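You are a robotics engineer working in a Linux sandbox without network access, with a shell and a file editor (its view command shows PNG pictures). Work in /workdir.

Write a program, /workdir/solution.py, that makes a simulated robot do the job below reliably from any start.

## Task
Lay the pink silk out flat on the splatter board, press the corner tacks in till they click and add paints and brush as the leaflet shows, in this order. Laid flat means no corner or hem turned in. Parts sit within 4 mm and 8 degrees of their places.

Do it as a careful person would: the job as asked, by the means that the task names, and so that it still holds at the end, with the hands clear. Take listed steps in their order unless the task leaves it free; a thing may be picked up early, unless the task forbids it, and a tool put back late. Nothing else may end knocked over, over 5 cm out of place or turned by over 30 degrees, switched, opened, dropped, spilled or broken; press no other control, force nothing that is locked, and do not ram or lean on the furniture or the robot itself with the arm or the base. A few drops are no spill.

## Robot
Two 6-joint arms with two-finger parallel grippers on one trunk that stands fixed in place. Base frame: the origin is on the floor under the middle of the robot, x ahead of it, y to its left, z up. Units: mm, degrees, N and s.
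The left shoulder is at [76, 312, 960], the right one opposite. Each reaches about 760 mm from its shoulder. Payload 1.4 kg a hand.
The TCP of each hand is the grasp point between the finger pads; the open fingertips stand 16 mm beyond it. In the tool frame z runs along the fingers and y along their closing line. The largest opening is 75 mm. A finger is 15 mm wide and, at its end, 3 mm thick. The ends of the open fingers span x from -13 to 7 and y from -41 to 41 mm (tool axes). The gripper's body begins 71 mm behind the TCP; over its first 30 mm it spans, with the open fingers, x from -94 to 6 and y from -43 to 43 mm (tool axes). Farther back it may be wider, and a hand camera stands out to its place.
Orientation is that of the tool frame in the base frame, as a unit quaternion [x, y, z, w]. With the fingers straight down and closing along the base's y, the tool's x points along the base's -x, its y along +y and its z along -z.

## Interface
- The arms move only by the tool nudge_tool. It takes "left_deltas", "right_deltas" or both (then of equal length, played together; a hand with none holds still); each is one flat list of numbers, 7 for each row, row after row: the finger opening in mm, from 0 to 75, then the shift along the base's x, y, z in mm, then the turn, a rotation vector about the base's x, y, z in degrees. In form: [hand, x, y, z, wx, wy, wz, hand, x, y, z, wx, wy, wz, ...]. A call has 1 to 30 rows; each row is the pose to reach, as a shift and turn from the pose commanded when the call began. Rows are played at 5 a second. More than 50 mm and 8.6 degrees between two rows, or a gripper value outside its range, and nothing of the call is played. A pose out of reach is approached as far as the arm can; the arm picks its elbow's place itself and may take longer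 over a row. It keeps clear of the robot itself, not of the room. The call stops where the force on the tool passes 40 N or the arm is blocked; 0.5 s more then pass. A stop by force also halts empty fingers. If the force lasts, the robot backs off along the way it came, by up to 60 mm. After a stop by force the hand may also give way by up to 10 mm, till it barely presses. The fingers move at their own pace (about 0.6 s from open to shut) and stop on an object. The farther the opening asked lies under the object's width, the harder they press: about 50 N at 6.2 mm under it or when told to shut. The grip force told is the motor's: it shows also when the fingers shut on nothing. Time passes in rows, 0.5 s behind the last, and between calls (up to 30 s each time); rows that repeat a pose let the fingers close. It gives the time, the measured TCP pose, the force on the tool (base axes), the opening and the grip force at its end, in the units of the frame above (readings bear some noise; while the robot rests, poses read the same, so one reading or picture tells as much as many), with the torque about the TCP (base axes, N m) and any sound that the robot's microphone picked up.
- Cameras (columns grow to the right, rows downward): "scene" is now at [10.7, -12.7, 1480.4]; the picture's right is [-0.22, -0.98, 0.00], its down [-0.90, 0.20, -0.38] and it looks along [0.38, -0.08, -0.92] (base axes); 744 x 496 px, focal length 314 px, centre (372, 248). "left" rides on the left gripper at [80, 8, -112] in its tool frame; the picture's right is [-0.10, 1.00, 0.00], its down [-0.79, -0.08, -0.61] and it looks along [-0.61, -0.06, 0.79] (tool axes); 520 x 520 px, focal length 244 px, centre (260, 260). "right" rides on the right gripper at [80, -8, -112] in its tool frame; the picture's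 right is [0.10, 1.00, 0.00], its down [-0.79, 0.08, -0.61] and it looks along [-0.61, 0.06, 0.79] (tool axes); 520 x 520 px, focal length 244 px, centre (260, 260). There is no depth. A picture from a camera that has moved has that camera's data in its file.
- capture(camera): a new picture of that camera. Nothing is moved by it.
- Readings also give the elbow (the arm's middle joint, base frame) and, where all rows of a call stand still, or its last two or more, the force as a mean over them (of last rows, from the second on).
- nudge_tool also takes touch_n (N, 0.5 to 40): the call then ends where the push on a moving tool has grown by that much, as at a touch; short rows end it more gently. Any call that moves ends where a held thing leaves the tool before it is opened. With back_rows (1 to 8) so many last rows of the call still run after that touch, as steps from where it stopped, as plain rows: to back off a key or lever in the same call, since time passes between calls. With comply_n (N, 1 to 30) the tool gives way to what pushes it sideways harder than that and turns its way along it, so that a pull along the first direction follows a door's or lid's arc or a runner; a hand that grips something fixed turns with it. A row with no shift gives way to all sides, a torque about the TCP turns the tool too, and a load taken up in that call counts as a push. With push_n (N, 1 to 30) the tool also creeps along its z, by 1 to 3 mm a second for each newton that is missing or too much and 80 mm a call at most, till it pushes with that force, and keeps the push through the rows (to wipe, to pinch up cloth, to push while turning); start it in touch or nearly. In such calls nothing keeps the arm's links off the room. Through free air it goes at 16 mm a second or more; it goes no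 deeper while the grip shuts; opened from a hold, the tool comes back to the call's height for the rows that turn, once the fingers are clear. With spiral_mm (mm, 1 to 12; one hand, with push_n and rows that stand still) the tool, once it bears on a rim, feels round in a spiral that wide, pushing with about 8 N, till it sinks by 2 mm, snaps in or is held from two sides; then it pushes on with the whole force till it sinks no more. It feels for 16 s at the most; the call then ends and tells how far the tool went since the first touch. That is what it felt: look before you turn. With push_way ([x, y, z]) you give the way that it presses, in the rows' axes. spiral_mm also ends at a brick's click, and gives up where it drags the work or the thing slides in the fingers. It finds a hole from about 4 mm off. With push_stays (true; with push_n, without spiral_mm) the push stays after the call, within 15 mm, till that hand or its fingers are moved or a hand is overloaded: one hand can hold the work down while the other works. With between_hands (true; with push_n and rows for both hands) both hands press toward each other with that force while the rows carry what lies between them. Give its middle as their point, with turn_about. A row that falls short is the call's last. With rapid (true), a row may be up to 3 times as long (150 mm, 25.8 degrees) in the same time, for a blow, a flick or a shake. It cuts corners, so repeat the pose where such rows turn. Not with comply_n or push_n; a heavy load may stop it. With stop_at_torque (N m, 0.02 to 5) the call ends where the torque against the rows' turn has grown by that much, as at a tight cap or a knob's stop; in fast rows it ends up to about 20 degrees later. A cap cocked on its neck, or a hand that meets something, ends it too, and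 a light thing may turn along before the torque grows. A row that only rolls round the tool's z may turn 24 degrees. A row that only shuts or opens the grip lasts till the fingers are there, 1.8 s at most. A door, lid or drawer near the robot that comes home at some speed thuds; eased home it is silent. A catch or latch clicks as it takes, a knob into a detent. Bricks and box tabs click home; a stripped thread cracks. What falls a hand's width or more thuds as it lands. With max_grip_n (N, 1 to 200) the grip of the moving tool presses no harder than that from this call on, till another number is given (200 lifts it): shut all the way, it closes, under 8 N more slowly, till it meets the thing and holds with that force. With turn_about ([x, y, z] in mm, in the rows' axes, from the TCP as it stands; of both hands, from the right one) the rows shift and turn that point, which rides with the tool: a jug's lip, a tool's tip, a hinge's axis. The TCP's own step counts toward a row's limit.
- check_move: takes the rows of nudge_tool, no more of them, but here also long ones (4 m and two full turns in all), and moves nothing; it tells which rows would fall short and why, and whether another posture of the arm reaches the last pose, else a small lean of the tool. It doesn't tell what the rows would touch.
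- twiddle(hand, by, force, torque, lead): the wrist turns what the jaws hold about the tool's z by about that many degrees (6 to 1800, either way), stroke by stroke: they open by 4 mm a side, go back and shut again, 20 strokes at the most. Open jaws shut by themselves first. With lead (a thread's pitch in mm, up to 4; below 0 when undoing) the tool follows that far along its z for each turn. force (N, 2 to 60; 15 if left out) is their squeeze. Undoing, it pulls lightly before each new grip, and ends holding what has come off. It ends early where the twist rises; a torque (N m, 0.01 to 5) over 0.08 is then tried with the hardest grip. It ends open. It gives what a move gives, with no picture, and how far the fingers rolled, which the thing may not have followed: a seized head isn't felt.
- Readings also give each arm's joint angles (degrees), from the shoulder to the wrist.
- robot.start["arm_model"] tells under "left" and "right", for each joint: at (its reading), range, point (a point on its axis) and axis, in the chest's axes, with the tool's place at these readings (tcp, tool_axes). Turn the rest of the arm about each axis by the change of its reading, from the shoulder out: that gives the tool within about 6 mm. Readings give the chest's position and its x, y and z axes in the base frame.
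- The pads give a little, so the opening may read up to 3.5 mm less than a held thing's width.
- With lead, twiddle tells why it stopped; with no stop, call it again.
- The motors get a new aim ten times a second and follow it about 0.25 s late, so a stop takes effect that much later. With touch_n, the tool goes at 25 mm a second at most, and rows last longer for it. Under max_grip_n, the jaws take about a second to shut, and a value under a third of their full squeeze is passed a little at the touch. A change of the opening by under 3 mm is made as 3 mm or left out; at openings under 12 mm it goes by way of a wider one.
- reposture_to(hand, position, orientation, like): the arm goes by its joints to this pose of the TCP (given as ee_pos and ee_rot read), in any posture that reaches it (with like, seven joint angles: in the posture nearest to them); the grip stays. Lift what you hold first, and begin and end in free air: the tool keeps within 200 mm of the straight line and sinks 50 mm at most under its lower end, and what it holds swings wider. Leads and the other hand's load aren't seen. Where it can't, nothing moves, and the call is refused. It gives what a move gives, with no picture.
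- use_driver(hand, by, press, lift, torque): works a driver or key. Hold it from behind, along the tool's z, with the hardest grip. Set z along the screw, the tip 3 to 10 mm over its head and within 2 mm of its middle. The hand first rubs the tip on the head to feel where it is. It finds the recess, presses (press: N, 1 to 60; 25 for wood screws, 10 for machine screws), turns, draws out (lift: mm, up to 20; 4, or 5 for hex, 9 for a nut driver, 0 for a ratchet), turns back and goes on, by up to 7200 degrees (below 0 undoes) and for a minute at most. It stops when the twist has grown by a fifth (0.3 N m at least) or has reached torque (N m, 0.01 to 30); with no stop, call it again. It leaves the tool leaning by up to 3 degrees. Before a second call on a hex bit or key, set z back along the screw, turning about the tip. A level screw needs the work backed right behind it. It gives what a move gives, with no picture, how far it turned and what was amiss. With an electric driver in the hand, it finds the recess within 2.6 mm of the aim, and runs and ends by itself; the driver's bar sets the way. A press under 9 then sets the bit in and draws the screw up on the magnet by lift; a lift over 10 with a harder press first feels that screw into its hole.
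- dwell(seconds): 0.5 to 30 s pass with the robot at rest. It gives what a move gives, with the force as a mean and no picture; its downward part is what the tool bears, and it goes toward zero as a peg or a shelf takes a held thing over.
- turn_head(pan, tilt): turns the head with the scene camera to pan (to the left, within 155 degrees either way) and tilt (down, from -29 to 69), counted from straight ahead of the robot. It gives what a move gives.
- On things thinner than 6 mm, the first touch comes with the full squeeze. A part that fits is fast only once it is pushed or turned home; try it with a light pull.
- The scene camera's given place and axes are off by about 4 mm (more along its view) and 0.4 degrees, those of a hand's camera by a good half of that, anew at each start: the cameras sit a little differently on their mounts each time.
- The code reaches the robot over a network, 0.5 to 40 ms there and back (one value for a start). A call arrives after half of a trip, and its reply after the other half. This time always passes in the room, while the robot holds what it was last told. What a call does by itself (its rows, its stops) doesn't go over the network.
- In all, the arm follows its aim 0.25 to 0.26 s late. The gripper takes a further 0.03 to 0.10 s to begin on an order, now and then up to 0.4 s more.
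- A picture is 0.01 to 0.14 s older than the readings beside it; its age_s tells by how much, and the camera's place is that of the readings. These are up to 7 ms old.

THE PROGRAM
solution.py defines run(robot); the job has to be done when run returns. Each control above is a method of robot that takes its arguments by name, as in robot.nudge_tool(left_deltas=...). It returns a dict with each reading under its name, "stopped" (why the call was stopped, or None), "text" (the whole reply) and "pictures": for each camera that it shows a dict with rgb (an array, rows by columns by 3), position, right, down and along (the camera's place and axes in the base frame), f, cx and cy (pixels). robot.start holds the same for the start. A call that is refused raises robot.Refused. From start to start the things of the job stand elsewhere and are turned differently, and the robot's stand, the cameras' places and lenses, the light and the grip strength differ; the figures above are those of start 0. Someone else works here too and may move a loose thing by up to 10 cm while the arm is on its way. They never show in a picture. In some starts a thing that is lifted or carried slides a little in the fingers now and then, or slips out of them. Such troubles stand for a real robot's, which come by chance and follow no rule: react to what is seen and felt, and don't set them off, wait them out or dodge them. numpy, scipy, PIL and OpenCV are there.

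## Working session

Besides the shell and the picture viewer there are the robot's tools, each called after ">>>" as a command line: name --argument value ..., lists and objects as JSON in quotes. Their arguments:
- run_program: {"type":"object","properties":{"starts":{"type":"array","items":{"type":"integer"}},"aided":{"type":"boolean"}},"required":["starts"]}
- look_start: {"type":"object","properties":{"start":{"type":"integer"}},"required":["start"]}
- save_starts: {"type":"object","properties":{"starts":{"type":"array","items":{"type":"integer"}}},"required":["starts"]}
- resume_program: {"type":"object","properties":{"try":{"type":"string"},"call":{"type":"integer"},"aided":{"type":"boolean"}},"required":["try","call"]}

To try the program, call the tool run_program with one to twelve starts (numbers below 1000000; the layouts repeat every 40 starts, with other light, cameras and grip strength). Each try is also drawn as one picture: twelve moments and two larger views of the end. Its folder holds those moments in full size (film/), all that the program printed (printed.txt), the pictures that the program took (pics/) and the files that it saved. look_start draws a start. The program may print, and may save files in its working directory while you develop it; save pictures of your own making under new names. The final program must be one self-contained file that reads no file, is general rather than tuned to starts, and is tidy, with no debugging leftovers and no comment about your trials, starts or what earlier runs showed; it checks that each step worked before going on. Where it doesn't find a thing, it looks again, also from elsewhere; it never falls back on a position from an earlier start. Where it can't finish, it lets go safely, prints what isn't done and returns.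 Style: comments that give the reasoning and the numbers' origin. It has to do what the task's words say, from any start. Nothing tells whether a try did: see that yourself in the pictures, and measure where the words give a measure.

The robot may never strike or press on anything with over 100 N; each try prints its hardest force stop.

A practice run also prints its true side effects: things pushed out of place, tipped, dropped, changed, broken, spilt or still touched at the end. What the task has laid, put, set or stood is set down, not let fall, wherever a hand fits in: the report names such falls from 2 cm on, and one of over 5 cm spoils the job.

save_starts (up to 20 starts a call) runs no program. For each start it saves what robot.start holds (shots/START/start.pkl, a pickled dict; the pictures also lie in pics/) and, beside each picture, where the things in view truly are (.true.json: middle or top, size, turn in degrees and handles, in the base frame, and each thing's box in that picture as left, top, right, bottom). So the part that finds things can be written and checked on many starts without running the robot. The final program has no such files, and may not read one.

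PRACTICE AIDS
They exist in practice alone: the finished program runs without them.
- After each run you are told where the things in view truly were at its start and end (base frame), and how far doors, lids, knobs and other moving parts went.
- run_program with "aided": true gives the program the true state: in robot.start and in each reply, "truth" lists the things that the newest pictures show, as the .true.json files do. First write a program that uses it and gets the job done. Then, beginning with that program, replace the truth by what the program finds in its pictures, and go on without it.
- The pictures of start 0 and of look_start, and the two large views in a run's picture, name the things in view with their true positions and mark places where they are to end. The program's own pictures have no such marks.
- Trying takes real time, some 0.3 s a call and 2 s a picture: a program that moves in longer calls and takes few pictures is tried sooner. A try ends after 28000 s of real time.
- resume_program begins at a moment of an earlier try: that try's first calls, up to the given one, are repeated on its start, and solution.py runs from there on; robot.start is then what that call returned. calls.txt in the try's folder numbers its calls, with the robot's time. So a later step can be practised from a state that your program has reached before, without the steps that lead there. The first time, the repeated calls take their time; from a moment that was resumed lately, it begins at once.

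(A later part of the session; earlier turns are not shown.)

```bash
cd /workdir && cat dev/src/10_geometry.py dev/src/20_board.py
```

```text
"""Set up the splatter board: silk, tacks, paints and brush, in that order.

All places are in the board's frame: origin in the middle of the drawn square,
x away from the robot, y toward the wooden strip, z up. Units: mm, degrees, N.
"""
import cv2
import numpy as np
from scipy.spatial.transform import Rotation

UP = np.array([0.0, 0.0, 1.0])
HANDS = ("left", "right")


class Trouble(Exception):
    """A step did not work out; whoever catches it tries again or gives up."""


# ---------------------------------------------------------------- geometry

def vec(*values):
    return np.array(values, float)


def norm(v):
    return np.linalg.norm(v, axis=-1)


def unit(v):
    return v / (norm(v)[..., None] + 1e-12)


def sin(degrees):
    return np.sin(np.radians(degrees))


def cos(degrees):
    return np.cos(np.radians(degrees))


def atan2(y, x):
    return np.degrees(np.arctan2(y, x))


def bearing(v):
    return atan2(v[..., 1], v[..., 0])


def angle_between(a, b):
    return np.degrees(np.arccos(np.clip((unit(a) * unit(b)).sum(-1), -1, 1)))


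def heading(degrees):
    """Level unit vectors with these bearings."""
    return np.stack([cos(degrees), sin(degrees), 0.0 * np.asarray(degrees)], -1)


def rot(axis, degrees):
    """Rotation matrices about "x", "y" or "z", for any array of angles."""
    k = "xyz".index(axis)
    i, j = (k + 1) % 3, (k + 2) % 3
    R = np.zeros(np.shape(degrees) + (3, 3))
    R[..., k, k] = 1
    R[..., i, i] = R[..., j, j] = cos(degrees)
    R[..., j, i] = sin(degrees)
    R[..., i, j] = -R[..., j, i]
    return R


def turn(rotvec):
    return Rotation.from_rotvec(rotvec, degrees=True).as_matrix()


def rotvec(R):
    return Rotation.from_matrix(R).as_rotvec(degrees=True)


def inverse(R):
    return np.swapaxes(R, -1, -2)


def apply(R, v):
    return (R @ np.asarray(v, float)[..., None])[..., 0]


def frame_about(axis):
    """Some rotation matrix whose z is this axis."""
    x = unit(np.cross(np.eye(3)[np.argmin(abs(axis))], axis))
    return np.column_stack([x, np.cross(axis, x), axis])


def grid(*ranges):
    """All combinations of the values, one in each row."""
    return np.stack(np.meshgrid(*ranges, indexing="ij"), -1).reshape(-1, len(ranges)).astype(float)


def tool(yaw=0.0, lean=0.0, roll=0.0):
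    """Fingers down, leaning toward the bearing `yaw` and rolled about themselves."""
    return rot("z", yaw) @ rot("y", -np.asarray(lean)) @ rot("z", roll) @ FINGERS_DOWN


# -------------------------------------------------------------- kinematics
# Link sizes are those of robot.start["arm_model"]. Both arms are alike when
# the joints are counted as: swing, shoulder, elbow, wrist pitch, wrist yaw, roll.

FINGERS_DOWN = np.diag([-1.0, 1.0, -1.0])
ARM_BASE = {"left": vec(60, 300, 960), "right": vec(60, -300, 960)}
SHOULDER_OUT, UPPER_ARM, FOREARM, WRIST_LINK = 20.0, 264.0, 252.24, 74.0
FOREARM_KINK = 13.76
WRIST_TO_TCP = vec(44, 0, 166.3)
# The elbow's low end is not its stop: nearly stretched, the arm cannot be steered.
JOINT_LOW = vec(-120, -60, 24, -88, -88, -118)
JOINT_HIGH = vec(120, 118, 165, 88, 88, 118)


def link_angles(q):
    """Forward lean from the upright of upper arm, forearm and wrist link."""
    return q[..., 1], q[..., 1] + q[..., 2] - FOREARM_KINK, q[..., 1] + q[..., 2] + q[..., 3]


def forward(q):
    """TCP pose, from the arm's base, for joint angles (..., 6)."""
    a, b, c = link_angles(q)
    out = SHOULDER_OUT + UPPER_ARM * sin(a) + FOREARM * sin(b) + WRIST_LINK * sin(c)
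    up = UPPER_ARM * cos(a) + FOREARM * cos(b) + WRIST_LINK * cos(c)
    wrist = np.stack([out * cos(q[..., 0]), out * sin(q[..., 0]), up], -1)
    R = rot("z", q[..., 0]) @ rot("y", c - 180) @ rot("x", q[..., 4]) @ rot("z", q[..., 5]) @ FINGERS_DOWN
    return wrist + R @ WRIST_TO_TCP, R


def backward(p, R):
    """Joint angles for TCP poses, elbow up. Out of reach, the elbow is under its limit."""
    wrist = p - R @ WRIST_TO_TCP
    swing = bearing(wrist)
    M = rot("z", -swing) @ R @ FINGERS_DOWN
    pitch = atan2(M[..., 0, 2], M[..., 2, 2]) + 180
    yaw = np.degrees(np.arcsin(np.clip(-M[..., 1, 2], -1, 1)))
    out = norm(wrist[..., :2]) - SHOULDER_OUT - WRIST_LINK * sin(pitch)
    up = wrist[..., 2] - WRIST_LINK * cos(pitch)
    spread = (out ** 2 + up ** 2 - UPPER_ARM ** 2 - FOREARM ** 2) / (2 * UPPER_ARM * FOREARM)
    bend = np.degrees(np.arccos(np.clip(spread, -1, 1)))
    shoulder = atan2(out, up) - atan2(FOREARM * sin(bend), UPPER_ARM + FOREARM * cos(bend))
    elbow = bend + FOREARM_KINK
    return np.stack([swing, shoulder, elbow, pitch - shoulder - elbow, yaw, atan2(M[..., 1, 0], M[..., 1, 1])], -1)


def joint_room(q):
    """Degrees left to the nearest joint limit."""
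    return np.minimum(q - JOINT_LOW, JOINT_HIGH - q).min(-1)


def gravity_load(q):
    """Rough share of the arm's weight that bends each joint: its lever, scaled to about 1."""
    a, b, c = link_angles(q)
    hand = (WRIST_LINK + 60 * cos(q[..., 4])) * sin(c)
    fore = FOREARM * sin(b) + hand / 2
    return np.stack([0 * a, (1.3 * UPPER_ARM * sin(a) + fore) / 500, fore / 250, hand / 100, sin(q[..., 4]), 0 * a], -1)


# --------------------------------------------------------------- the board
# Its measures come from close pictures of it; they are good to about 0.3 mm.

TABLE = -20.0
BOARD_HALF, STRIP_END, OUTLINE = 153.6, 238.3, 124.1
HOLES = {(i, j): vec(130.0 * i, 94.4 * j, 0) for i in (-1, 1) for j in (-1, 1)}
HOLE_MARK, RING = 5.3, 25.6
# The leaflet puts each pot into the ring of its colour.
WELLS = {colour: vec(-118.0 + 57.6 * k, 196.7, 0) for k, colour in enumerate(("yellow", "black", "blue", "red"))}
HOLDER, HOLDER_HALF = vec(118.0, 196.7, 30.0), 16.0
PAINT = {"table": (150, 175, 160), "board": (186, 195, 213), "wood": (217, 182, 135), "yellow": (235, 205, 50),
         "black": (60, 60, 62), "blue": (70, 110, 215), "red": (215, 60, 60)}


def sample(image, uv):
    """Bilinear samples at pixel places (..., n, 2); zero outside the picture."""
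    flat = uv.reshape(-1, uv.shape[-2], 2).astype(np.float32)
    values = cv2.remap(image, flat[..., 0], flat[..., 1], cv2.INTER_LINEAR)
    return values.reshape(uv.shape[:-1] + image.shape[2:])


def blur(image, sigma):
    return cv2.GaussianBlur(image.astype(np.float32), (0, 0), sigma)


def grow(mask, pixels):
    disc = cv2.getStructuringElement(cv2.MORPH_ELLIPSE, (2 * pixels + 1,) * 2)
    return cv2.dilate(mask.astype(np.uint8), disc) > 0


def shrink(mask, pixels):
    return ~grow(~mask, pixels)


def blobs(mask, least):
    """The mask's connected pieces of at least so many pixels, largest first."""
    count, labels, stats, _ = cv2.connectedComponentsWithStats(mask.astype(np.uint8))
    order = sorted(range(1, count), key=lambda k: -stats[k, 4])
    return [labels == k for k in order if stats[k, 4] >= least]


def pixels_of(mask):
    return np.argwhere(mask)[:, ::-1].astype(float)


class View:
    """A picture with its camera's pose; `free` marks the pixels that no hand covers."""

    def __init__(self, picture, position=None, axes=None):
        self.rgb = np.asarray(picture["rgb"])
        self.smooth = blur(self.rgb, 0.7)
        self.f = picture["f"]
        self.centre = vec(picture["cx"], picture["cy"]) - 0.5
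        if position is None:
            position = vec(*picture["position"])
            axes = turn(rotvec(np.column_stack([picture[k] for k in ("right", "down", "along")])))
        self.p, self.R = position, axes
        self.free = np.ones(self.rgb.shape[:2], np.float32)

    def project(self, points, R=None):
        local = (points - self.p) @ (self.R if R is None else R)
        return local[..., :2] / np.maximum(local[..., 2:], 1.0) * self.f + self.centre

    def rays(self, uv):
        flat = (uv - self.centre) / self.f
        return unit(np.concatenate([flat, np.ones_like(flat[..., :1])], -1) @ self.R.T)

    def on_level(self, uv, z):
        """Where the pixels' rays meet the level z; rays that rise end far away."""
        d = self.rays(uv)
        return self.p + d * (z - self.p[2]) / np.minimum(d[..., 2:], -1e-3)

    def sees(self, points):
        return sample(self.free, self.project(np.atleast_2d(points))) > 0.99

    def shift(self, change):
        self.p, self.R = self.p + change[:3], turn(change[3:]) @ self.R

    def outline_of(self, points):
        """Mask of the convex body that these points span."""
        mask = np.zeros(self.free.shape, np.uint8)
        ahead = points[(points - self.p) @ self.R[:, 2] > 5]
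        if len(ahead) > 2:
            uv = np.clip(self.project(ahead), -2e4, 2e4)
            cv2.fillConvexPoly(mask, cv2.convexHull(np.round(uv).astype(np.int32)), 1)
        return mask > 0

    def hide(self, points, margin):
        self.free[grow(self.outline_of(points), margin)] = 0


def board_edges():
    """Rows of: point, direction across the edge, RGB weights of the step there, 1 for a thin dark line."""
    rows, grey = [], (0.58, 0.58, 0.58)
    # Board to table loses mostly blue, board to wood gains red as well, wood to table loses red.
    off_board, onto_wood, off_wood = (-0.45, 0, -0.9), (0.4, 0, -0.9), (-1, 0, 0)

    def line(a, b, across, weights, thin=0):
        for p in np.linspace(a, b, int(norm(vec(*a) - b) / 7.5))[1:-1]:
            rows.append([*p, 0, *across, 0, *weights, thin])

    def circle(centre, radius, weights, count):
        for d in heading(np.arange(count) * 360 / count):
            rows.append([*(centre + radius * d), *d, *weights, 0])

    h, s, o = BOARD_HALF, STRIP_END, OUTLINE
    for k in (-1, 1):
        line((k * o, -o), (k * o, o), (1, 0), grey, 1)
        line((-o, k * o), (o, k * o), (0, 1), grey, 1)
        line((k * h, -h), (k * h, h), (k, 0), off_board)
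        line((k * h, h), (k * h, s), (k, 0), off_wood)
    line((-h, -h), (h, -h), (0, -1), off_board)
    line((-h, h), (h, h), (0, 1), onto_wood)
    line((-h, s), (h, s), (0, 1), off_wood)
    for hole in HOLES.values():
        circle(hole, HOLE_MARK, grey, 12)
    for colour, well in WELLS.items():
        circle(well, RING, unit(vec(*PAINT["wood"]) - PAINT[colour]), 24)
    return np.array(rows, float)


def board_colours(points):
    """The colour to be expected at these places on and around the empty board."""
    x, y = points[..., 0], points[..., 1]
    colours = np.zeros(x.shape + (3,), np.float32) + np.float32(PAINT["table"])
    on_board = (abs(x) < BOARD_HALF) & (y > -BOARD_HALF) & (y < STRIP_END)
    colours[on_board] = PAINT["board"]
    colours[on_board & (y > BOARD_HALF)] = PAINT["wood"]
    for colour, well in WELLS.items():
        colours[abs(np.hypot(x - well[0], y - well[1]) - RING + 3) < 3] = PAINT[colour]
    return colours


BOARD_EDGES = board_edges()
# Red against blue, green against both, and a little brightness: hue tells the
# materials apart whatever the light is.
OPPONENT = np.float32([[1, 0, -1], [-1.5, 3, -1.5], [0.15, 0.15, 0.15]]).T


def search_board(view):
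    """Rough board pose in the view's own frame, by correlating a plan view with the board's colours."""
    step, best = 4.0, (-1.0, None, None)
    xs, ys = np.arange(-172, 173, step), np.arange(-172, 260, step)
    pattern = blur(board_colours(grid(xs, ys).reshape(len(xs), len(ys), 2)), 0.8) @ OPPONENT
    across, along = np.arange(-50, 1000, step), np.arange(-800, 800, step)
    colours = view.smooth @ OPPONENT
    for z in (720, 760, 800):  # usual heights of a work table
        plan = grid(across, along, [z]).reshape(len(across), len(along), 3)
        for yaw in range(-42, 43, 6):
            R = rot("z", yaw)
            score = cv2.matchTemplate(sample(colours, view.project(plan @ R.T)), pattern, cv2.TM_CCOEFF_NORMED)
            i, j = np.unravel_index(score.argmax(), score.shape)
            if score[i, j] > best[0]:
                best = (score[i, j], R @ vec(across[i] - xs[0], along[j] - ys[0], z), R)
    return best[1:]


def aim_at_board(view):
    """Turn a view that may be 8 degrees off until the board's colours lie where they belong."""
    points = grid(np.arange(-174, 175, 10), np.arange(-174, 262, 10), [0])
    rings = [well + (RING - 3) * heading(np.arange(0, 360, 18)) for well in WELLS.values()]
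    points = np.vstack([points[abs(points).max(1) > OUTLINE]] + rings)
    wanted, colours = board_colours(points) @ OPPONENT, blur(view.rgb, 2) @ OPPONENT
    for steps in (np.arange(-8, 9, 2), np.arange(-2, 3) * 0.7):
        turns = grid(steps, steps, steps)
        uv = view.project(points, turn(turns) @ view.R)
        seen = (sample(view.free, uv) > 0.99)[..., None]
        a, b = ((c - (c * seen).sum(1, keepdims=True) / (seen.sum(1, keepdims=True) + 1e-6)) * seen
                for c in (sample(colours, uv), wanted))
        score = (a * b).sum((1, 2)) / np.sqrt((a * a).sum((1, 2)) * (b * b).sum((1, 2)) + 1)
        view.R = turn(turns[score.argmax()]) @ view.R


def find_edges(view, edges, reach):
    """Seek each edge within `reach` pixels. Gives its points, picture normals, offsets and the number in sight."""
    points, across = edges[:, :3], edges[:, 3:6]
    uv = view.project(points)
    normal = unit((view.project(points + 0.1 * np.cross(across, UP)) - uv)[:, ::-1] * (1, -1))
    zoom = ((view.project(points + 0.1 * across) - uv) * normal).sum(1) * 10
    normal *= np.sign(zoom)[:, None]
    steps = np.arange(-reach - 2, reach + 2.01, 0.5)
    path = uv[:, None] + steps[:, None] * normal[:, None]
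    level = (sample(view.smooth, path) * edges[:, None, 6:9]).sum(-1)
    before, after = level[:, :-8], level[:, 8:]
    dip = 0.3 * np.minimum(before, after) + 0.35 * (before + after) - level[:, 4:-4]
    strength = np.where(edges[:, 9:] > 0, dip, level[:, 6:-2] - level[:, 2:-6])
    steps = steps[4:-4]
    k = np.clip((strength * (1 - 0.4 * (steps / reach) ** 2)).argmax(1), 1, len(steps) - 2)
    a, b, c = (strength[np.arange(len(k)), k + d] for d in (-1, 0, 1))
    offset = steps[k] + 0.5 * np.clip(0.5 * (a - c) / np.minimum(a - 2 * b + c, -1e-6), -1, 1)
    # Seen flatter than 5 mm a pixel, neighbouring edges run together; 8 grey levels is well over the grain.
    seen = (sample(view.free, path).min(1) > 0.99) & (abs(zoom) > 0.2)
    found = seen & (b > 8)
    return points[found], normal[found], offset[found], seen.sum()


def track_board(view, covariance, edges):
    """Fit the view's pose to the board's edges, from a guess with that covariance.

    Gives what the edges say about the pose change d, as (A, b) with A d = b at
    unit noise. If they don't fit, it gives None and the view stays as it was.
    """
    start, prior, change = (view.p, view.R), np.linalg.inv(covariance), np.zeros(6)
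    unsure = np.sqrt(np.trace(covariance[3:, 3:])) > 0.6 or np.sqrt(np.trace(covariance[:3, :3])) > 4
    for reach in (10, 6, 3, 2) if unsure else (6, 3, 2):
        points, normal, offset, seen = find_edges(view, edges, reach)
        if len(points) < 25:
            break
        target = view.project(points) + offset[:, None] * normal
        for _ in range(5):
            uv = view.project(points)
            miss = ((target - uv) * normal).sum(1)
            moved = [view.project(points - d[:3], turn(d[3:]) @ view.R) for d in np.eye(6) * 0.01]
            J = ((np.array(moved) - uv) * normal).sum(-1).T * 100
            # Each point counts as 1.2 px unsure, four times its scatter, as errors along an edge go together.
            weight = 1 / np.sqrt(1 + (miss * 5 / reach) ** 2) / 1.2
            A, b = J * weight[:, None], miss * weight
            step = np.linalg.solve(A.T @ A + prior, A.T @ b - prior @ change)
            change += step
            view.shift(step)
    else:
        if (abs(miss) < 1).sum() > max(25, 0.5 * seen):
            Q, root = np.linalg.qr(A)
            return root, Q.T @ (b - A @ step)
    view.p, view.R = start
    return None
```

```bash
cd /workdir && cat dev/src/40_arm.py dev/src/60_job.py
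```

```text
# ---------------------------------------------------------------- the arms

# The hand cameras' nominal mounts (place and rotation vector in the tool frame).
CAMERA_MOUNT = {"left": (vec(80, 8, -112), vec(-28.46, -31.36, 91.77)),
                "right": (vec(80, -8, -112), vec(-30.58, -27.73, 81.12))}
FINGERTIP, WIDE_OPEN = 16.0, 75.0

# The motors' readings are off by joint zeros, sag under weight, play in the
# gears and the seat of the arm and of the hand. These are fitted to pictures
# of the board; below are their usual values and how far they stray.
ZERO, SAG, PLAY, SEAT, SEAT_TURN, HAND, HAND_TURN = (
    slice(0, 6), slice(6, 12), slice(12, 18), slice(18, 21), slice(21, 24), slice(24, 27), slice(27, 30))
ERROR_USUAL = np.r_[np.zeros(6), 0, 0.8, 0.7, 0.3, -0.3, 0, -0.14, -0.07, -0.08, -0.04, -0.05, -0.05,
                    np.zeros(3), 0, -0.8, 0, np.zeros(6)]
ERROR_SPREAD = np.r_[0.7, 1, 1.5, 3, 1, 2, 0.01, 0.5, 0.5, 0.3, 0.3, 0.01, [0.04] * 6,
                     17, 8, 10, 0.4, 0.5, 0.01, [0.7] * 3, [0.25] * 3]
# What that model leaves unexplained at any one pose: 0.5 mm and 0.1 degrees, with some to spare.
POSE_NOISE = np.diag([0.7] * 3 + [0.12] * 3) ** 2
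# A joint comes to rest this far short of its command (degrees), by friction.
FRICTION = vec(0.22, 0.6, 0.55, 0.35, 0.3, 0.4)


def hand_hulls(opening):
    """Corner points (tool frame) of the hand's convex parts: two fingers, slide and wrist."""
    hulls = []
    for side in (-1, 1):
        y = opening / 2
        hulls.append(np.vstack([grid((-4, 7), (side * y, side * (y + 3.5)), [FINGERTIP]),
                                grid((-42, 7), (side * y, side * (y + 13)), [-30]),
                                grid((-88, 7), (side * y, side * (y + 26)), (-66, -82))]))
    return hulls + [grid((-94, 7), (-50, 50), (-68, -104)), grid((-80, -10), (-36, 36), (-100, -200))]


def find_fingertip(view, near):
    """The pixel of a dark fingertip's very end, which points up in the picture; None on a dark ground."""
    u, v = np.round(near).astype(int)
    patch = cv2.resize(view.rgb[v - 16:v + 24, u - 22:u + 22].mean(2).astype(np.float32), None, fx=4, fy=4)
    dark, light = np.percentile(patch, (4, 60))
    pieces = blobs(patch < (dark + light) / 2, 400)
    if light - dark < 50 or len(pieces) != 1 or pieces[0][0].any():
        return None
    points = pixels_of(pieces[0])
    top = points[:, 1].min()
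    end = points[points[:, 1] < top + 20, 0]
    return vec(u - 22.375 + end.mean() / 4, v - 16.5 + top / 4) if np.ptp(end) < 50 else None


class Link:
    """The robot, with its newest readings."""

    def __init__(self, robot):
        self.robot = robot
        self.reply = robot.start

    def call(self, name, **arguments):
        try:
            self.reply = getattr(self.robot, name)(**arguments)
        except self.robot.Refused as refusal:
            raise Trouble(f"{name} was refused: {refusal}") from refusal
        return self.reply

    def picture(self, camera):
        return self.robot.capture(camera=camera)["pictures"][camera]

    def play(self, paths, **options):
        """Run paths {arm: joint rows} of equal length together. True if nothing cut them short."""
        for first in range(0, len(next(iter(paths.values()))), 30):
            orders = {arm.name + "_deltas": arm.order(path[first:first + 30]) for arm, path in paths.items()}
            reply = self.call("nudge_tool", **orders, **options)
            whole = not reply["stopped"] and "out of reach" not in reply["text"]
            for arm in paths:
                arm.take_note(whole and "push_n" not in options)
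            if not whole:
                return False
        return True


class Arm:
    """One arm, steered by where its hand truly is in the board's frame."""

    def __init__(self, link, name):
        self.link, self.name = link, name
        self.base, self.axes = ARM_BASE[name], np.eye(3)
        self.errors, self.covariance = ERROR_USUAL.copy(), np.diag(ERROR_SPREAD ** 2)
        self.sightings, self.tips = [], []
        self.mount, self.mount_axes = CAMERA_MOUNT[name][0], turn(CAMERA_MOUNT[name][1])
        self.opening = WIDE_OPEN
        self.q = self.read_joints()
        self.command = self.q.copy()
        self.way = np.zeros(6)      # which way each joint was last driven, -1 to 1
        self.slack = np.zeros(6)    # on which side of its play each joint rests
        self.droop = np.zeros(6)    # command minus reading that is not friction
        self.friction = FRICTION.copy()
        self.local = np.zeros(3)    # what the last picture added to the model, good near there
        self.touching = False

    def read_joints(self):
        """From the pose reading, which is finer than the rounded joint angles."""
        reply = self.link.reply
        return backward(reply[self.name + "_ee_pos"] - ARM_BASE[self.name],
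                        Rotation.from_quat(reply[self.name + "_ee_rot"]).as_matrix())

    @property
    def width(self):
        return self.link.reply[self.name + "_gripper_width"]

    @property
    def force(self):
        return self.axes @ self.link.reply[self.name + "_ft_force"]

    def model(self, q, slack, e):
        p, R = forward(q + e[..., ZERO] + e[..., SAG] * gravity_load(q) + e[..., PLAY] * slack)
        seat = self.axes @ turn(e[..., SEAT_TURN])
        return (self.base + e[..., SEAT] + apply(seat, p + apply(R, e[..., HAND])),
                seat @ R @ turn(e[..., HAND_TURN]))

    def pose(self, q=None):
        """True TCP pose, now or at other joint readings."""
        p, R = self.model(self.q if q is None else q, self.slack, self.errors)
        return p + self.local, R

    def joints(self, p, R):
        """Joint readings at which the TCP truly has these poses."""
        e = self.errors
        unseat = inverse(self.axes @ turn(e[SEAT_TURN]))
        R = unseat @ R @ inverse(turn(e[HAND_TURN]))
        q = backward(apply(unseat, p - self.local - self.base - e[SEAT]) - R @ e[HAND], R) - e[ZERO]
        q = q - e[SAG] * gravity_load(q - e[SAG] * gravity_load(q)) - e[PLAY] * self.slack
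        # A joint that turns back has to cross its play first.
        return q - e[PLAY] * (np.clip(self.slack + (q - self.q) / 0.1, -1, 1) - self.slack)

    # ---- seeing

    def camera(self, q, slack, e):
        p, R = self.model(q, slack, e)
        return p + R @ self.mount, R @ self.mount_axes

    def camera_slopes(self, q, slack):
        """Camera poses at n readings, and their change with each error of the model (n, 6, errors)."""
        nudged = self.errors + np.vstack([0 * self.errors, np.eye(len(self.errors)) * 0.01])
        p, R = self.camera(q[:, None], slack[:, None], nudged)
        turned = rotvec((R[:, 1:] @ inverse(R[:, :1])).reshape(-1, 3, 3)).reshape(len(q), -1, 3)
        return p[:, 0], R[:, 0], inverse(np.concatenate([p[:, 1:] - p[:, :1], turned], -1)) * 100

    def refit(self):
        """Fit the arm's errors to all sightings of the board so far."""
        q, slack, seen_p, seen_R, A, b = (np.array(column) for column in zip(*self.sightings))
        prior = np.diag(ERROR_SPREAD ** -2.0)
        for sweep in range(3):
            p, R, slopes = self.camera_slopes(q, slack)
            miss = b - apply(A, np.hstack([p - seen_p, rotvec(R @ inverse(seen_R))]))
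            # After the first sweep, a sighting that disagrees with the rest loses its say.
            weight = 1 / np.sqrt(1 + (norm(miss) / 5) ** 2 * (sweep > 0))
            J = (A @ slopes * weight[:, None, None]).reshape(-1, len(prior))
            self.covariance = np.linalg.inv(J.T @ J + prior)
            pull = J.T @ (miss * weight[:, None]).ravel() - prior @ (self.errors - ERROR_USUAL)
            self.errors = self.errors + self.covariance @ pull

    def fit_mount(self, picture):
        """Find the camera's seat on the hand from where it sees the open fingertips."""
        view = View(picture, CAMERA_MOUNT[self.name][0], self.mount_axes)
        ends = grid([6.3], (-self.width / 2 - 1.8, self.width / 2 + 1.8), [FINGERTIP])
        found = [find_fingertip(view, uv) for uv in view.project(ends)]
        if all(uv is not None for uv in found):
            across = [np.eye(3) - np.outer(d, d) for d in view.rays(np.array(found))]
            self.tips.append(np.linalg.solve(sum(across), sum(M @ end for M, end in zip(across, ends))))
            self.mount = np.median(self.tips, 0)

    def look(self, edges=BOARD_EDGES, covers=()):
        """A picture with its true pose. The board, where it shows, corrects the arm's model."""
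        picture = self.link.picture(self.name)
        if self.width > 70 and len(self.tips) < 7:
            self.fit_mount(picture)
        (p,), (R,), (slopes,) = self.camera_slopes(self.q[None], self.slack[None])
        view = View(picture, p, R)
        tcp, axes = self.model(self.q, self.slack, self.errors)
        for hull in hand_hulls(self.width):
            view.hide(tcp + hull @ axes.T, 2 if self.tips else 8)
        bare = view.free.copy()
        for hull in covers:
            view.hide(hull, 2)
        # A hand that bears on something is bent by it; such a picture says little about the free arm.
        noise = POSE_NOISE * (9 if self.touching else 1)
        covariance = slopes @ self.covariance @ slopes.T + noise
        if len(self.sightings) < 2:
            aim_at_board(view)
        fit = track_board(view, covariance, edges)
        if fit is None:
            view.p, view.R = p + self.local, R
        else:
            A, b = fit
            soften = np.linalg.inv(np.linalg.cholesky(np.eye(6) + A @ noise @ A.T))
            self.sightings.append((self.q, self.slack, view.p, view.R, soften @ A, soften @ b))
            self.refit()
            seen = view.p - view.R @ self.mount_axes.T @ self.mount
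            self.local = seen - self.model(self.q, self.slack, self.errors)[0]
        view.free = bare
        return view

    # ---- moving

    def order(self, path):
        """Rows for nudge_tool; each joint is led by its friction, so that it ends where it should."""
        p0, R0 = forward(self.command)
        last, rows = self.q, []
        for q in path:
            self.way = np.clip(self.way + (q - last) / 0.05, -1, 1)
            self.command, last = q + self.droop + self.friction * self.way, q
            p, R = forward(self.command)
            rows += [self.opening, *(p - p0), *rotvec(R @ R0.T)]
        return [float(value) for value in rows]

    def take_note(self, as_ordered):
        """After a move, learn from how far each joint trails its command."""
        q = self.read_joints()
        moved, self.q = q - self.q, q
        far = abs(moved) > 1
        self.slack = np.where(far, self.way, np.clip(self.slack + moved / 0.12, -1, 1))
        self.local = self.local * np.exp(-abs(moved).max() / 25)
        if not as_ordered:
            # A call that is cut short leaves the command about where the arm is.
            self.command = q + self.droop
        elif not self.touching:
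            trail = self.command - q - self.droop
            driven = (abs(self.way) > 0.9) & (abs(moved) > 0.1)
            surprise = np.where(driven, trail - self.friction * self.way,
                                trail - np.clip(trail, -self.friction, self.friction))
            self.droop = self.droop + 0.8 * surprise
            self.friction = np.clip(self.friction + 0.1 * surprise * self.way * driven, FRICTION / 2, FRICTION * 2)

    def line(self, p, R=None, step=30.0, start=None):
        """Joint rows along a straight line to a pose, `step` mm apart."""
        p0, R0 = start or self.pose()
        w = np.zeros(3) if R is None else rotvec(R @ R0.T)
        count = int(max(norm(p - p0) / step, norm(w) / min(6.0, step / 2))) + 1
        t = np.arange(1, count + 1)[:, None] / count
        return self.joints(p0 + t * (p - p0), turn(t * w) @ R0)

    def follow(self, path, **options):
        if joint_room(path).min() < min(0.0, joint_room(self.q)) - 1:
            raise Trouble(f"out of the {self.name} arm's reach")
        return self.link.play({self: path}, **options)

    def move(self, p, R=None, step=30.0, **options):
        return self.follow(self.line(p, R, step), **options)

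    def settle(self, p, R, within=0.7):
        """Creep up on a pose until the readings say that it is reached."""
        for _ in range(4):
            if norm(self.pose()[0] - p) < within:
                break
            self.move(p, R)

    def grip(self, opening, **options):
        """Work the fingers while the arm keeps its command."""
        self.opening = opening
        self.link.call("nudge_tool", **{self.name + "_deltas": [float(opening)] + [0.0] * 6}, **options)
        self.q = self.read_joints()


# ----------------------------------------------------------------- the job

# Joint angles at which an arm waits: drawn in, high, and swung out of the head camera's way.
PARKED = {"left": vec(55, 0, 100, 75, 0, 0), "right": vec(-55, 0, 100, 75, 0, 0)}


def joint_line(a, b):
    """Rows from a to b in joint space, short enough for nudge_tool and eased at both ends."""
    p, R = forward(np.linspace(a, b, 21))
    pace = max(norm(np.diff(p, axis=0)).max() / 42, norm(rotvec(R[1:] @ inverse(R[:-1]))).max() / 6.3)
    return np.linspace(a, b, int(20 * pace) + 2)[1:]


class Job:
    def __init__(self, robot):
        self.link = Link(robot)
        self.arms = {name: Arm(self.link, name) for name in HANDS}
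        self.left, self.right = self.arms["left"], self.arms["right"]

    def find_board(self):
        for arm in self.arms.values():
            arm.follow(joint_line(arm.q, PARKED[arm.name]))
        for pan, tilt in ((0, 58), (-20, 52), (20, 52)):
            self.link.call("turn_head", pan=pan, tilt=tilt)
            view = View(self.link.picture("scene"))
            p, R = view.p, view.R
            origin, axes = search_board(view)
            view.p, view.R = axes.T @ (p - origin), axes.T @ R
            if track_board(view, np.diag([40, 40, 30, 0.3, 0.3, 4.0]) ** 2, BOARD_EDGES):
                break
        else:
            raise Trouble("the splatter board is not to be seen")
        self.head = (view.p, view.R)
        axes = rot("z", rotvec(view.R @ R.T)[2])
        for arm in self.arms.values():
            arm.base, arm.axes = view.p + axes @ (arm.base - p), axes

    def calibrate(self, arm):
        side = 1 if arm.name == "left" else -1
        for aim, height, yaw, lean, roll in (((-20, 60), 170, 0, 5, 0), ((0, 120), 130, 25, 20, -40), ((-40, 0), 120, -30, 15, 50),
                                 ((20, 60), 110, 0, 40, 0), ((-60, 100), 110, -60, 25, 20), ((-60, -40), 110, 60, 25, -20)):
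            aim = vec(*aim, 0)
            for more in range(0, 50, 5):
                R = rot("z", bearing(aim - arm.base)) @ rot("y", -more) @ tool(side * yaw, lean, side * roll)
                sight = R @ unit(vec(-0.35, 0, 0.94))
                eye = R @ arm.mount
                q = arm.joints(aim + sight * (height + eye[2]) / sight[2] - eye, R)
                if joint_room(q) > 5:
                    arm.follow(joint_line(arm.q, q))
                    arm.look()
                    break
```

```bash
cd /workdir && cat dev/exp_lay.py dev/rec.py dev/build.sh dev/o dev/mont.py; nproc; free -g
```

```text
import sys; sys.path.insert(0,'/workdir/dev')
import rec,sol
from sol import *
def run(robot):
    robot=rec.start(robot);log=sol.log
    silk=lambda:[t for t in robot.truth if t['name']=='pink silk'][0]
    B=np.array(silk()['centre'])+[37,301,3]
    j=Job(robot);j.find_board()
    for a in (j.left,j.right):
        j.calibrate(a)
        if a is j.left:a.follow(joint_line(a.q,PARKED[a.name]))
    L,Rt=j.left,j.right
    def show(t,*arms):
        for a in arms:a.look()
        j.link.picture('scene');s=silk();log(t,[(a.pose()[0],a.width,a.force) for a in arms],(np.array(s['own_corners'])-B).astype(int).tolist(),s['lies_open'])
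    def pinch(a,c,yaw,lean):
        R=tool(yaw,lean);c=c-R@vec(4,0,16)
        a.opening=32
        a.follow(joint_line(a.q,a.joints(c+UP*70,R)))
        a.move(c+UP*15,R);a.settle(c+UP*15,R)
        a.touching=True
        a.move(c-UP*5,R,step=7);log(a.pose()[0]-c,a.force)
        a.grip(0)
        a.move(c+UP*20,R,step=15);a.touching=False;log(a.width)
    c=np.array(silk()['own_corners'][3])-B
    c=c+heading(-85)*26;c[2]=TABLE
    pinch(Rt,c,-70,0)
    Rt.move(vec(-50,-150,50),tool(-60),step=20)
    Rt.move(vec(0,-50,40),tool(-40,5),step=20)
    Rt.move(vec(-50,50,20),tool(-30,5),step=20);Rt.grip(45);Rt.move(vec(-60,30,70))
    Rt.follow(joint_line(Rt.q,PARKED['right']));show('dragged')
    C=np.array(silk()['own_corners'])-B;m=np.array(silk()['centre'])-B
    for a,c,yaw in((L,C[3],-50),(Rt,C[2],15)):
        d=unit((m-c)*[1,1,0]);log('bis',bearing(d));c=c+d*26;c[2]=0 if abs(c[:2]).max()<BOARD_HALF else TABLE
        pinch(a,c,yaw,20 if a is L else 5)
    def both(x,z,lean,half=96,step=20,y=0):
        T={L:(vec(x,y+half,z),tool(-30,lean)),Rt:(vec(x,y-half,z),tool(30,lean))}
        T={a:(p-R@vec(2,0,12),R) for a,(p,R) in T.items()}
        n=max(len(a.line(*T[a],step=step)) for a in T);t=np.arange(1,n+1)[:,None]/n;P={}
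        for a,(p,R) in T.items():
            p0,R0=a.pose();P[a]=a.joints(p0+t*(p-p0),turn(t*rotvec(R@R0.T))@R0)
        j.link.play(P)
    both(-90,70,25,85);show('up',L,Rt)
    both(-20,250,60,90);show('hang',L,Rt)
    both(145,250,75,98);show('far',L,Rt)
    both(140,225,75,98);both(100,190,68,98);both(40,140,55,98);show('mid',L,Rt)
    both(-35,68,35,98);both(-75,20,25,98);show('low',L,Rt)
    both(-90,8,20,100);show('low',L,Rt)
    both(-100,6,20,102);show('low',L,Rt)
    both(-100,5,20,105);show('low',L,Rt)
    L.grip(36);Rt.grip(36);show('open',L,Rt)
    both(-100,60,25,105);show('off',L,Rt)
    for a in (L,Rt):a.follow(joint_line(a.q,PARKED[a.name]))
    show('end')
"""Recorder for practice runs: wraps the robot, logs to out.txt, pickles views."""
import sys,pickle,time,traceback,numpy as np
np.set_printoptions(precision=1,suppress=True,linewidth=200)
import sol
class Rec:
    def __init__(s,robot):
        s._r=robot;s.start=robot.start;s.Refused=robot.Refused;s.n=0;s.truth=robot.start.get('truth');s.f=open('replies.pkl','wb');s.t=0
        pickle.dump((0,'start',{},robot.start),s.f)
    def __getattr__(s,name):
        def f(**kw):
            s.n+=1
            r=getattr(s._r,name)(**kw);s.truth=r.get('truth',s.truth);s.t=r.get('t',s.t)
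            pickle.dump((s.n,name,kw,r),s.f);s.f.flush()
            if name!='check_move':
                odd=[l for l in r['text'].split('\n') if not l.startswith(('t:','left_','right_','chest','head','taken','left joints','right joints'))]
                if odd or r['stopped']: print(f'  [{s.n}]',r['stopped'],'|'.join(odd)[:260])
            return r
        return f
def start(robot):
    global R
    sys.stdout=open('out.txt','w',buffering=1);R=Rec(robot)
    sol.log=lambda *a:print(f'[{R.n} {R.t:.0f}s]',*[round(float(x),2) if isinstance(x,(float,np.floating)) else x for x in a])
    vf=open('views.pkl','wb');look=sol.Arm.look
    def lk(s,*a,**k):
        n=len(s.sightings);v=look(s,*a,**k);v.n=R.n
        pickle.dump(dict(n=R.n,cam=s.name,p=v.p,R=v.R,free=np.packbits(v.free>0),tcp=s.pose(),width=s.width,board=len(s.sightings)>n,local=s.local,truth=R.truth),vf);vf.flush();return v
    sol.Arm.look=lk
    return R
def load(f):
    f=open(f,'rb');o=[]
    while 1:
        try:o.append(pickle.load(f))
        except Exception: return o
def views(d):
    rep={r[0]:r[3] for r in load(d+'/replies.pkl')};o={}
    for x in load(d+'/views.pkl'):
        v=sol.View(rep[x['n']]['pictures'][x['cam']],x['p'],x['R']);v.free=np.unpackbits(x['free'])[:v.free.size].reshape(v.free.shape).astype('f4');v.x=x;v.n=x['n'];o[x['n']]=v
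    return o
#!/bin/bash
cd /workdir/dev; cat src/*.py > sol.py; python3 -c "import sol"
#!/bin/bash
# dev/o run-prefix : print logs compactly
for f in /workdir/runs/$1*/out.txt; do echo "== $(basename $(dirname $f))"; sed -E 's/array\(//g; s/np.float64\(//g; s/([0-9]\.[0-9][0-9])[0-9]+/\1/g; s/ +/ /g; s/\[ /[/g' $f | cut -c1-${2:-260}; done
#!/usr/bin/env python3
"""mont.py out cols scale file[:x0,y0,x1,y1] ...   hand pictures are shown as taken"""
import sys,cv2,numpy as np,os
out,cols,sc=sys.argv[1],int(sys.argv[2]),float(sys.argv[3])
ims=[]
for a in sys.argv[4:]:
    f,*c=a.split(':')
    im=cv2.imread(f)
    if c and c[0]:
        x0,y0,x1,y1=map(int,c[0].split(','));im=im[y0:y1,x0:x1]
    if len(c)>1: im=im[::-1,::-1]
    im=cv2.resize(im,None,fx=sc,fy=sc,interpolation=cv2.INTER_CUBIC if sc>1 else cv2.INTER_AREA)
    cv2.putText(im,os.path.basename(f)[:-4],(3,12),0,.45,(0,0,255),1)
    ims.append(im)
h=max(i.shape[0] for i in ims);w=max(i.shape[1] for i in ims)
rows=(len(ims)+cols-1)//cols
m=np.zeros((rows*h,cols*w,3),np.uint8)
for k,i in enumerate(ims): m[k//cols*h:k//cols*h+i.shape[0],k%cols*w:k%cols*w+i.shape[1]]=i
cv2.imwrite(out,m)
2
               total        used        free      shared  buff/cache   available
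Mem:               3           0           3           0           0           3
Swap:              0           0           0
```

View /workdir/start0/pics/000_scene.png

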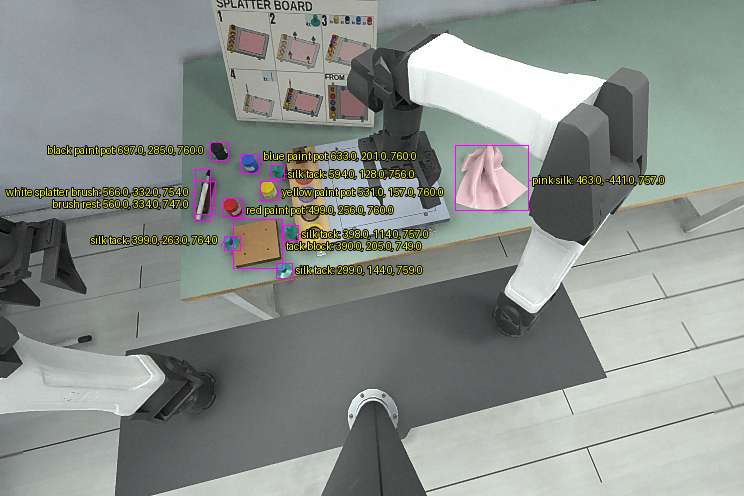

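```bash
cd /workdir && cat shots/0/pics/000_scene.true.json | head -c 5000; ls shots/0 shots/0/pics runs/009_start1
```

```text
{"time_s": 0.0, "things": [{"name": "pink silk", "centre": [463.0, -441.0, 757.0], "corners": [[352.0, -459.0, 751.0], [502.0, -508.0, 740.0], [536.0, -414.0, 740.0], [397.0, -328.0, 742.0]], "top_z": 795.0, "own_corners": [[489.0, -379.0, 740.0], [502.0, -508.0, 740.0], [393.0, -540.0, 740.0], [397.0, -328.0, 742.0]], "lies_open": 0.43, "box": [455, 145, 528, 210]}, {"name": "splatter board", "top": [500.0, -140.0, 760.0], "size": [258.0, 258.0], "yaw": -90.0}, {"name": "red paint pot", "centre": [499.0, 256.0, 760.0], "size": [36.0, 36.0, 40.0], "yaw": 24.0, "tilt": 0, "foot_top_z": [740.0, 780.0], "box": [223, 198, 242, 217]}, {"name": "blue paint pot", "centre": [633.0, 201.0, 760.0], "size": [36.0, 36.0, 40.0], "yaw": 178.0, "tilt": 0, "foot_top_z": [740.0, 780.0], "box": [241, 154, 259, 173]}, {"name": "black paint pot", "centre": [697.0, 285.0, 760.0], "size": [36.0, 36.0, 40.0], "yaw": 103.0, "tilt": 0, "foot_top_z": [740.0, 780.0], "box": [210, 142, 228, 160]}, {"name": "yellow paint pot", "centre": [531.0, 157.0, 760.0], "size": [36.0, 36.0, 40.0], "yaw": -98.0, "tilt": 0, "foot_top_z": [740.0, 780.0], "box": [260, 181, 278, 200]}, {"name": "white splatter brush", "centre": [566.0, 332.0, 754.0], "size": [12.0, 12.0, 162.0], "yaw": -102.0, "tilt": 90, "foot_top_z": [747.0, 761.0], "box": [195, 169, 210, 221]}, {"name": "silk tack", "centre": [299.0, 144.0, 759.0], "size": [38.0, 38.0, 39.0], "yaw": 63.0, "tilt": 0, "foot_top_z": [740.0, 779.0], "box": [276, 263, 292, 278]}, {"name": "silk tack", "centre": [399.0, 263.0, 764.0], "size": [38.0, 38.0, 39.0], "yaw": -133.0, "tilt": 6, "foot_top_z": [742.0, 786.0], "box": [224, 236, 240, 250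]}, {"name": "silk tack", "centre": [398.0, 114.0, 757.0], "size": [38.0, 38.0, 39.0], "yaw": 9.0, "tilt": 40, "foot_top_z": [728.0, 786.0], "box": [283, 225, 298, 240]}, {"name": "silk tack", "centre": [594.0, 128.0, 756.0], "size": [38.0, 38.0, 39.0], "yaw": 37.0, "tilt": 35, "foot_top_z": [725.0, 787.0], "box": [270, 165, 284, 178]}, {"name": "tack block", "centre": [390.0, 205.0, 749.0], "size": [110.0, 110.0, 18.0], "yaw": -90.0, "tilt": 0, "foot_top_z": [740.0, 758.0], "box": [233, 219, 282, 268]}, {"name": "brush rest", "centre": [560.0, 334.0, 747.0], "size": [32.0, 100.0, 14.0], "yaw": -102.0, "tilt": 0, "foot_top_z": [740.0, 754.0], "box": [195, 181, 215, 214]}]}runs/009_start1:
calls.txt
film
film.png
out.txt
pics
printed.txt
replies.pkl
solution.py
views.pkl

shots/0:
pics
start.pkl

shots/0/pics:
000_left.json
000_left.png
000_left.true.json
000_right.json
000_right.png
000_right.true.json
000_scene.json
000_scene.png
000_scene.true.json
```

```bash
cd /workdir && sed -i 's/a.opening=32/a.opening=42/; s/heading(-85)\*26/heading(-85)*32/; s/c=c+d\*26/c=c+d*31/; s/a.move(c-UP\*5,R,step=7)/a.move(c-UP*4,R,step=7)/' dev/exp_lay.py && cp dev/exp_lay.py solution.py
```

```text
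(no output)
```

>>> run_program --starts '[1]' --aided true

```text
start 1: the program ran to its end; ended at 112 s after 107 calls; force stops 0; side effects: none; picture: runs/010_start1/film.png
truly, at the start (base frame, mm): pink silk middle [413.0, -391.0, 757.0], its own corners [[439.0, -329.0, 740.0], [452.0, -459.0, 740.0], [343.0, -491.0, 740.0], [347.0, -278.0, 742.0]], 43% lying open; splatter board top [450.0, -90.0, 760.0], turned -90.0 degrees; red paint pot middle [544.0, 197.0, 760.0], turned -78.0 degrees; blue paint pot middle [614.0, 269.0, 760.0], turned -70.0 degrees; black paint pot middle [479.0, 217.0, 760.0], turned -177.0 degrees; yellow paint pot middle [549.0, 267.0, 760.0], turned -92.0 degrees; white splatter brush middle [426.0, 385.0, 754.0], turned -94.0 degrees; silk tack middle [621.0, 368.0, 759.0], turned -79.0 degrees; silk tack middle [451.0, 283.0, 759.0], turned 42.0 degrees; silk tack middle [288.0, 192.0, 764.0], turned 179.0 degrees; silk tack middle [289.0, 370.0, 759.0], turned -43.0 degrees; brush rest middle [420.0, 386.0, 747.0], turned -94.0 degrees; tack block middle [331.0, 252.0, 749.0], turned -87.0 degrees
truly, at the end (base frame, mm): pink silk middle [437.0, -89.0, 765.0], its own corners [[523.0, 41.0, 760.0], [565.0, -198.0, 760.0], [321.0, -215.0, 761.0], [342.0, 29.0, 761.0]], 86% lying open; splatter board top [450.0, -90.0, 760.0], turned -90.0 degrees; red paint pot middle [544.0, 197.0, 760.0], turned -78.0 degrees; blue paint pot middle [614.0, 269.0, 760.0], turned -70.0 degrees; black paint pot middle [479.0, 217.0, 760.0], turned -177.0 degrees; yellow paint pot middle [549.0, 267.0, 760.0], turned -92.0 degrees; white splatter brush middle [426.0, 385.0, 754.0], turned -94.0 degrees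; silk tack middle [621.0, 368.0, 759.0], turned -79.0 degrees; silk tack middle [451.0, 283.0, 759.0], turned 42.0 degrees; silk tack middle [288.0, 192.0, 764.0], turned 179.0 degrees; silk tack middle [289.0, 370.0, 759.0], turned -43.0 degrees; brush rest middle [420.0, 386.0, 747.0], turned -94.0 degrees; tack block middle [331.0, 252.0, 749.0], turned -87.0 degrees
```

```bash
cd /workdir; dev/o 010; ls runs/010_start1/pics | grep png | tr '\n' ' '
```

```text
== 010_start1
[34 51s] [1.8 -0. 1.6] [-1.1 -0.2 6.8]
[36 54s] 1.7
[43 64s] dragged [] [[10, -143, 0], [71, -186, -20], [-163, -115, 0], [-56, 87, 2]] 0.6
[43 64s] bis -77.43
[49 73s] [2.7 -2.2 2.4] [-1.3 1.4 5. ]
[51 75s] 1.9
[51 75s] bis 17.58
[58 83s] [-0.4 -0. 1.5] [-1.2 -0.9 7.5]
[60 85s] 1.5
[64 87s] up [([-92.1, 86.3, 82.6]), 1.9, [2.3, -1.7, 0. ])), ([-93.4, -85.9, 79.9]), 1.5, [2.2, 1.8, -1. ]))] [[-9, -68, 1], [57, -138, 0], [-115, -89, 62], [-112, 105, 83]] 0.44
[68 90s] hang [([-30.1, 93.5, 258.6]), 1.9, [-0.5, 0.1, -0.4])), ([-29.4, -96.3, 256.9]), 1.5, [-0.9, 1.2, -1.9]))] [[-25, 111, 77], [30, -109, 69], [-37, -91, 234], [-45, 110, 246]] 0.17
[72 92s] far [([131.5, 99.1, 254.7]), 1.9, [-1.8, 0.2, -0.1])), ([133.4, -99.3, 254.5]), 1.5, [-2.9, 0.4, -0.5]))] [[123, 98, 81], [185, -103, 70], [131, -90, 230], [120, 113, 237]] 0.15
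[78 96s] mid [([33.6, 100.9, 153. ]), 1.9, [2.5, -3.9, 0.3])), ([31.9, -98.5, 149.2]), 1.5, [0.5, 0.9, 0.4]))] [[80, 110, 0], [128, -102, 1], [24, -102, 121], [15, 116, 141]] 0.35
[83 99s] low [([-76.3, 93.3, 34. ]), 1.9, [-0.5, -1.7, 0.3])), ([-79.1, -96.8, 31.2]), 1.5, [0.7, 2.5, 0.7]))] [[79, 108, 0], [130, -103, 0], [-99, -104, 10], [-96, 113, 34]] 0.75
[87 100s] low [([-89. , 94.7, 23.1]), 1.9, [-0.3, -2.6, 0.9])), ([-87. , -95. , 22.9]), 1.5, [-2.2, 1.8, 0.9]))] [[79, 108, 0], [124, -101, 0], [-109, -103, 4], [-108, 114, 25]] 0.76
[91 100s] low [([-95. , 93.3, 21.8]), 1.9, [1.5, -5. , 0.1])), ([-97.4, -98.1, 20.4]), 1.5, [1.9, 5.6, -0.6]))] [[79, 110, 0], [114, -102, 0], [-119, -105, 1], [-115, 112, 23]] 0.76
[95 101s] low [([-99.2, 94.5, 20.7]), 1.9, [1.8, -9.2, -0.5])), ([-99.2, -98.7, 19.5]), 1.5, [-1.3, 6.1, 2.6]))] [[80, 111, 0], [113, -103, 0], [-121, -105, 0], [-119, 114, 22]] 0.77
[100 103s] open [([-101.4, 112.3, 18. ]), 36.1, [0.5, -4. , 2.7])), ([-93.9, -121.9, 19.3]), 35.5, [-0.4, 1. , 5.6]))] [[73, 131, 0], [115, -108, 0], [-121, -122, 1], [-101, 118, 4]] 0.82
[104 104s] off [([-116.2, 145.2, 58.6]), 35.9, [0.2, -0.4, -1.2])), ([-111. , -129. , 64.6]), 35.5, [1.4, 0.5, -1.3]))] [[73, 131, 0], [115, -108, 0], [-129, -125, 1], [-108, 119, 1]] 0.86
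[107 112s] end [] [[73, 131, 0], [115, -108, 0], [-129, -125, 1], [-108, 119, 1]] 0.86
000_left.png 000_right.png 000_scene.png 005_scene.png 007_left.png 010_left.png 012_left.png 014_left.png 017_left.png 019_left.png 023_right.png 026_right.png 028_right.png 030_right.png 033_right.png 035_right.png 053_scene.png 076_left.png 077_right.png 078_scene.png 080_left.png 081_right.png 082_scene.png 084_left.png 085_right.png 086_scene.png 090_left.png 091_right.png 092_scene.png 095_left.png 096_right.png 097_scene.png 099_left.png 100_right.png 101_scene.png 103_left.png 104_right.png 105_scene.png 107_left.png 108_right.png 109_scene.png 112_left.png 113_right.png 114_scene.png 116_left.png 117_right.png 118_scene.png 122_scene.png 
```

View /workdir/runs/010_start1/film.png

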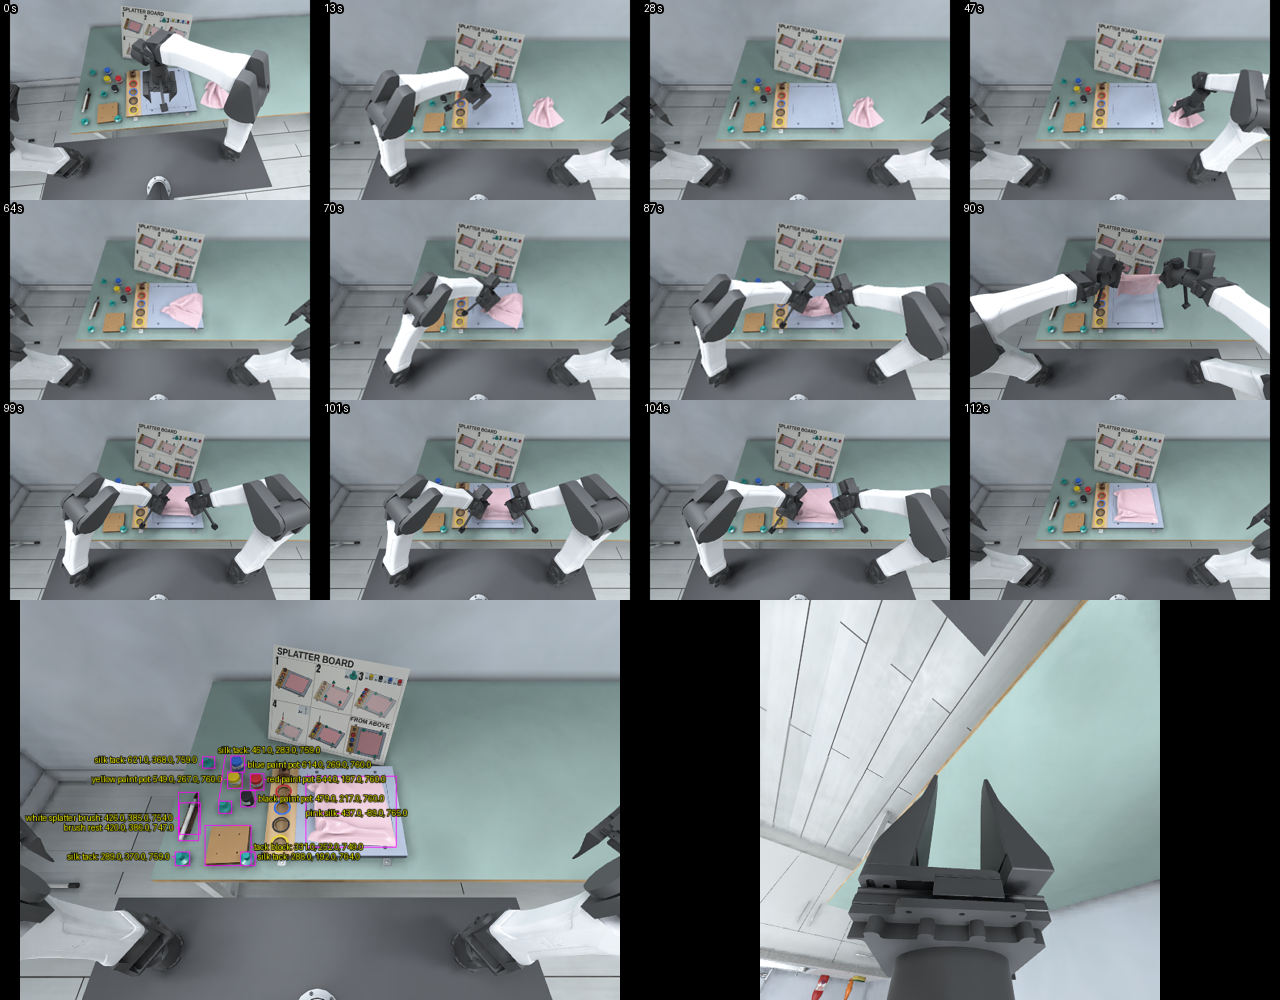

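```bash
cd /workdir && P=runs/010_start1/pics; python3 dev/mont.py v/a.png 4 0.7 $P/076_left.png::r $P/077_right.png::r $P/084_left.png::r $P/085_right.png::r $P/090_left.png::r $P/091_right.png::r $P/095_left.png::r $P/096_right.png::r $P/107_left.png::r $P/108_right.png::r $P/116_left.png::r $P/117_right.png::r; python3 dev/mont.py v/b.png 3 2.2 $P/053_scene.png:320,170,520,340 $P/082_scene.png:320,130,520,300 $P/086_scene.png:320,130,520,300 $P/092_scene.png:320,170,520,340 $P/097_scene.png:320,170,520,340 $P/122_scene.png:320,170,520,340
```

```text
(no output)
```

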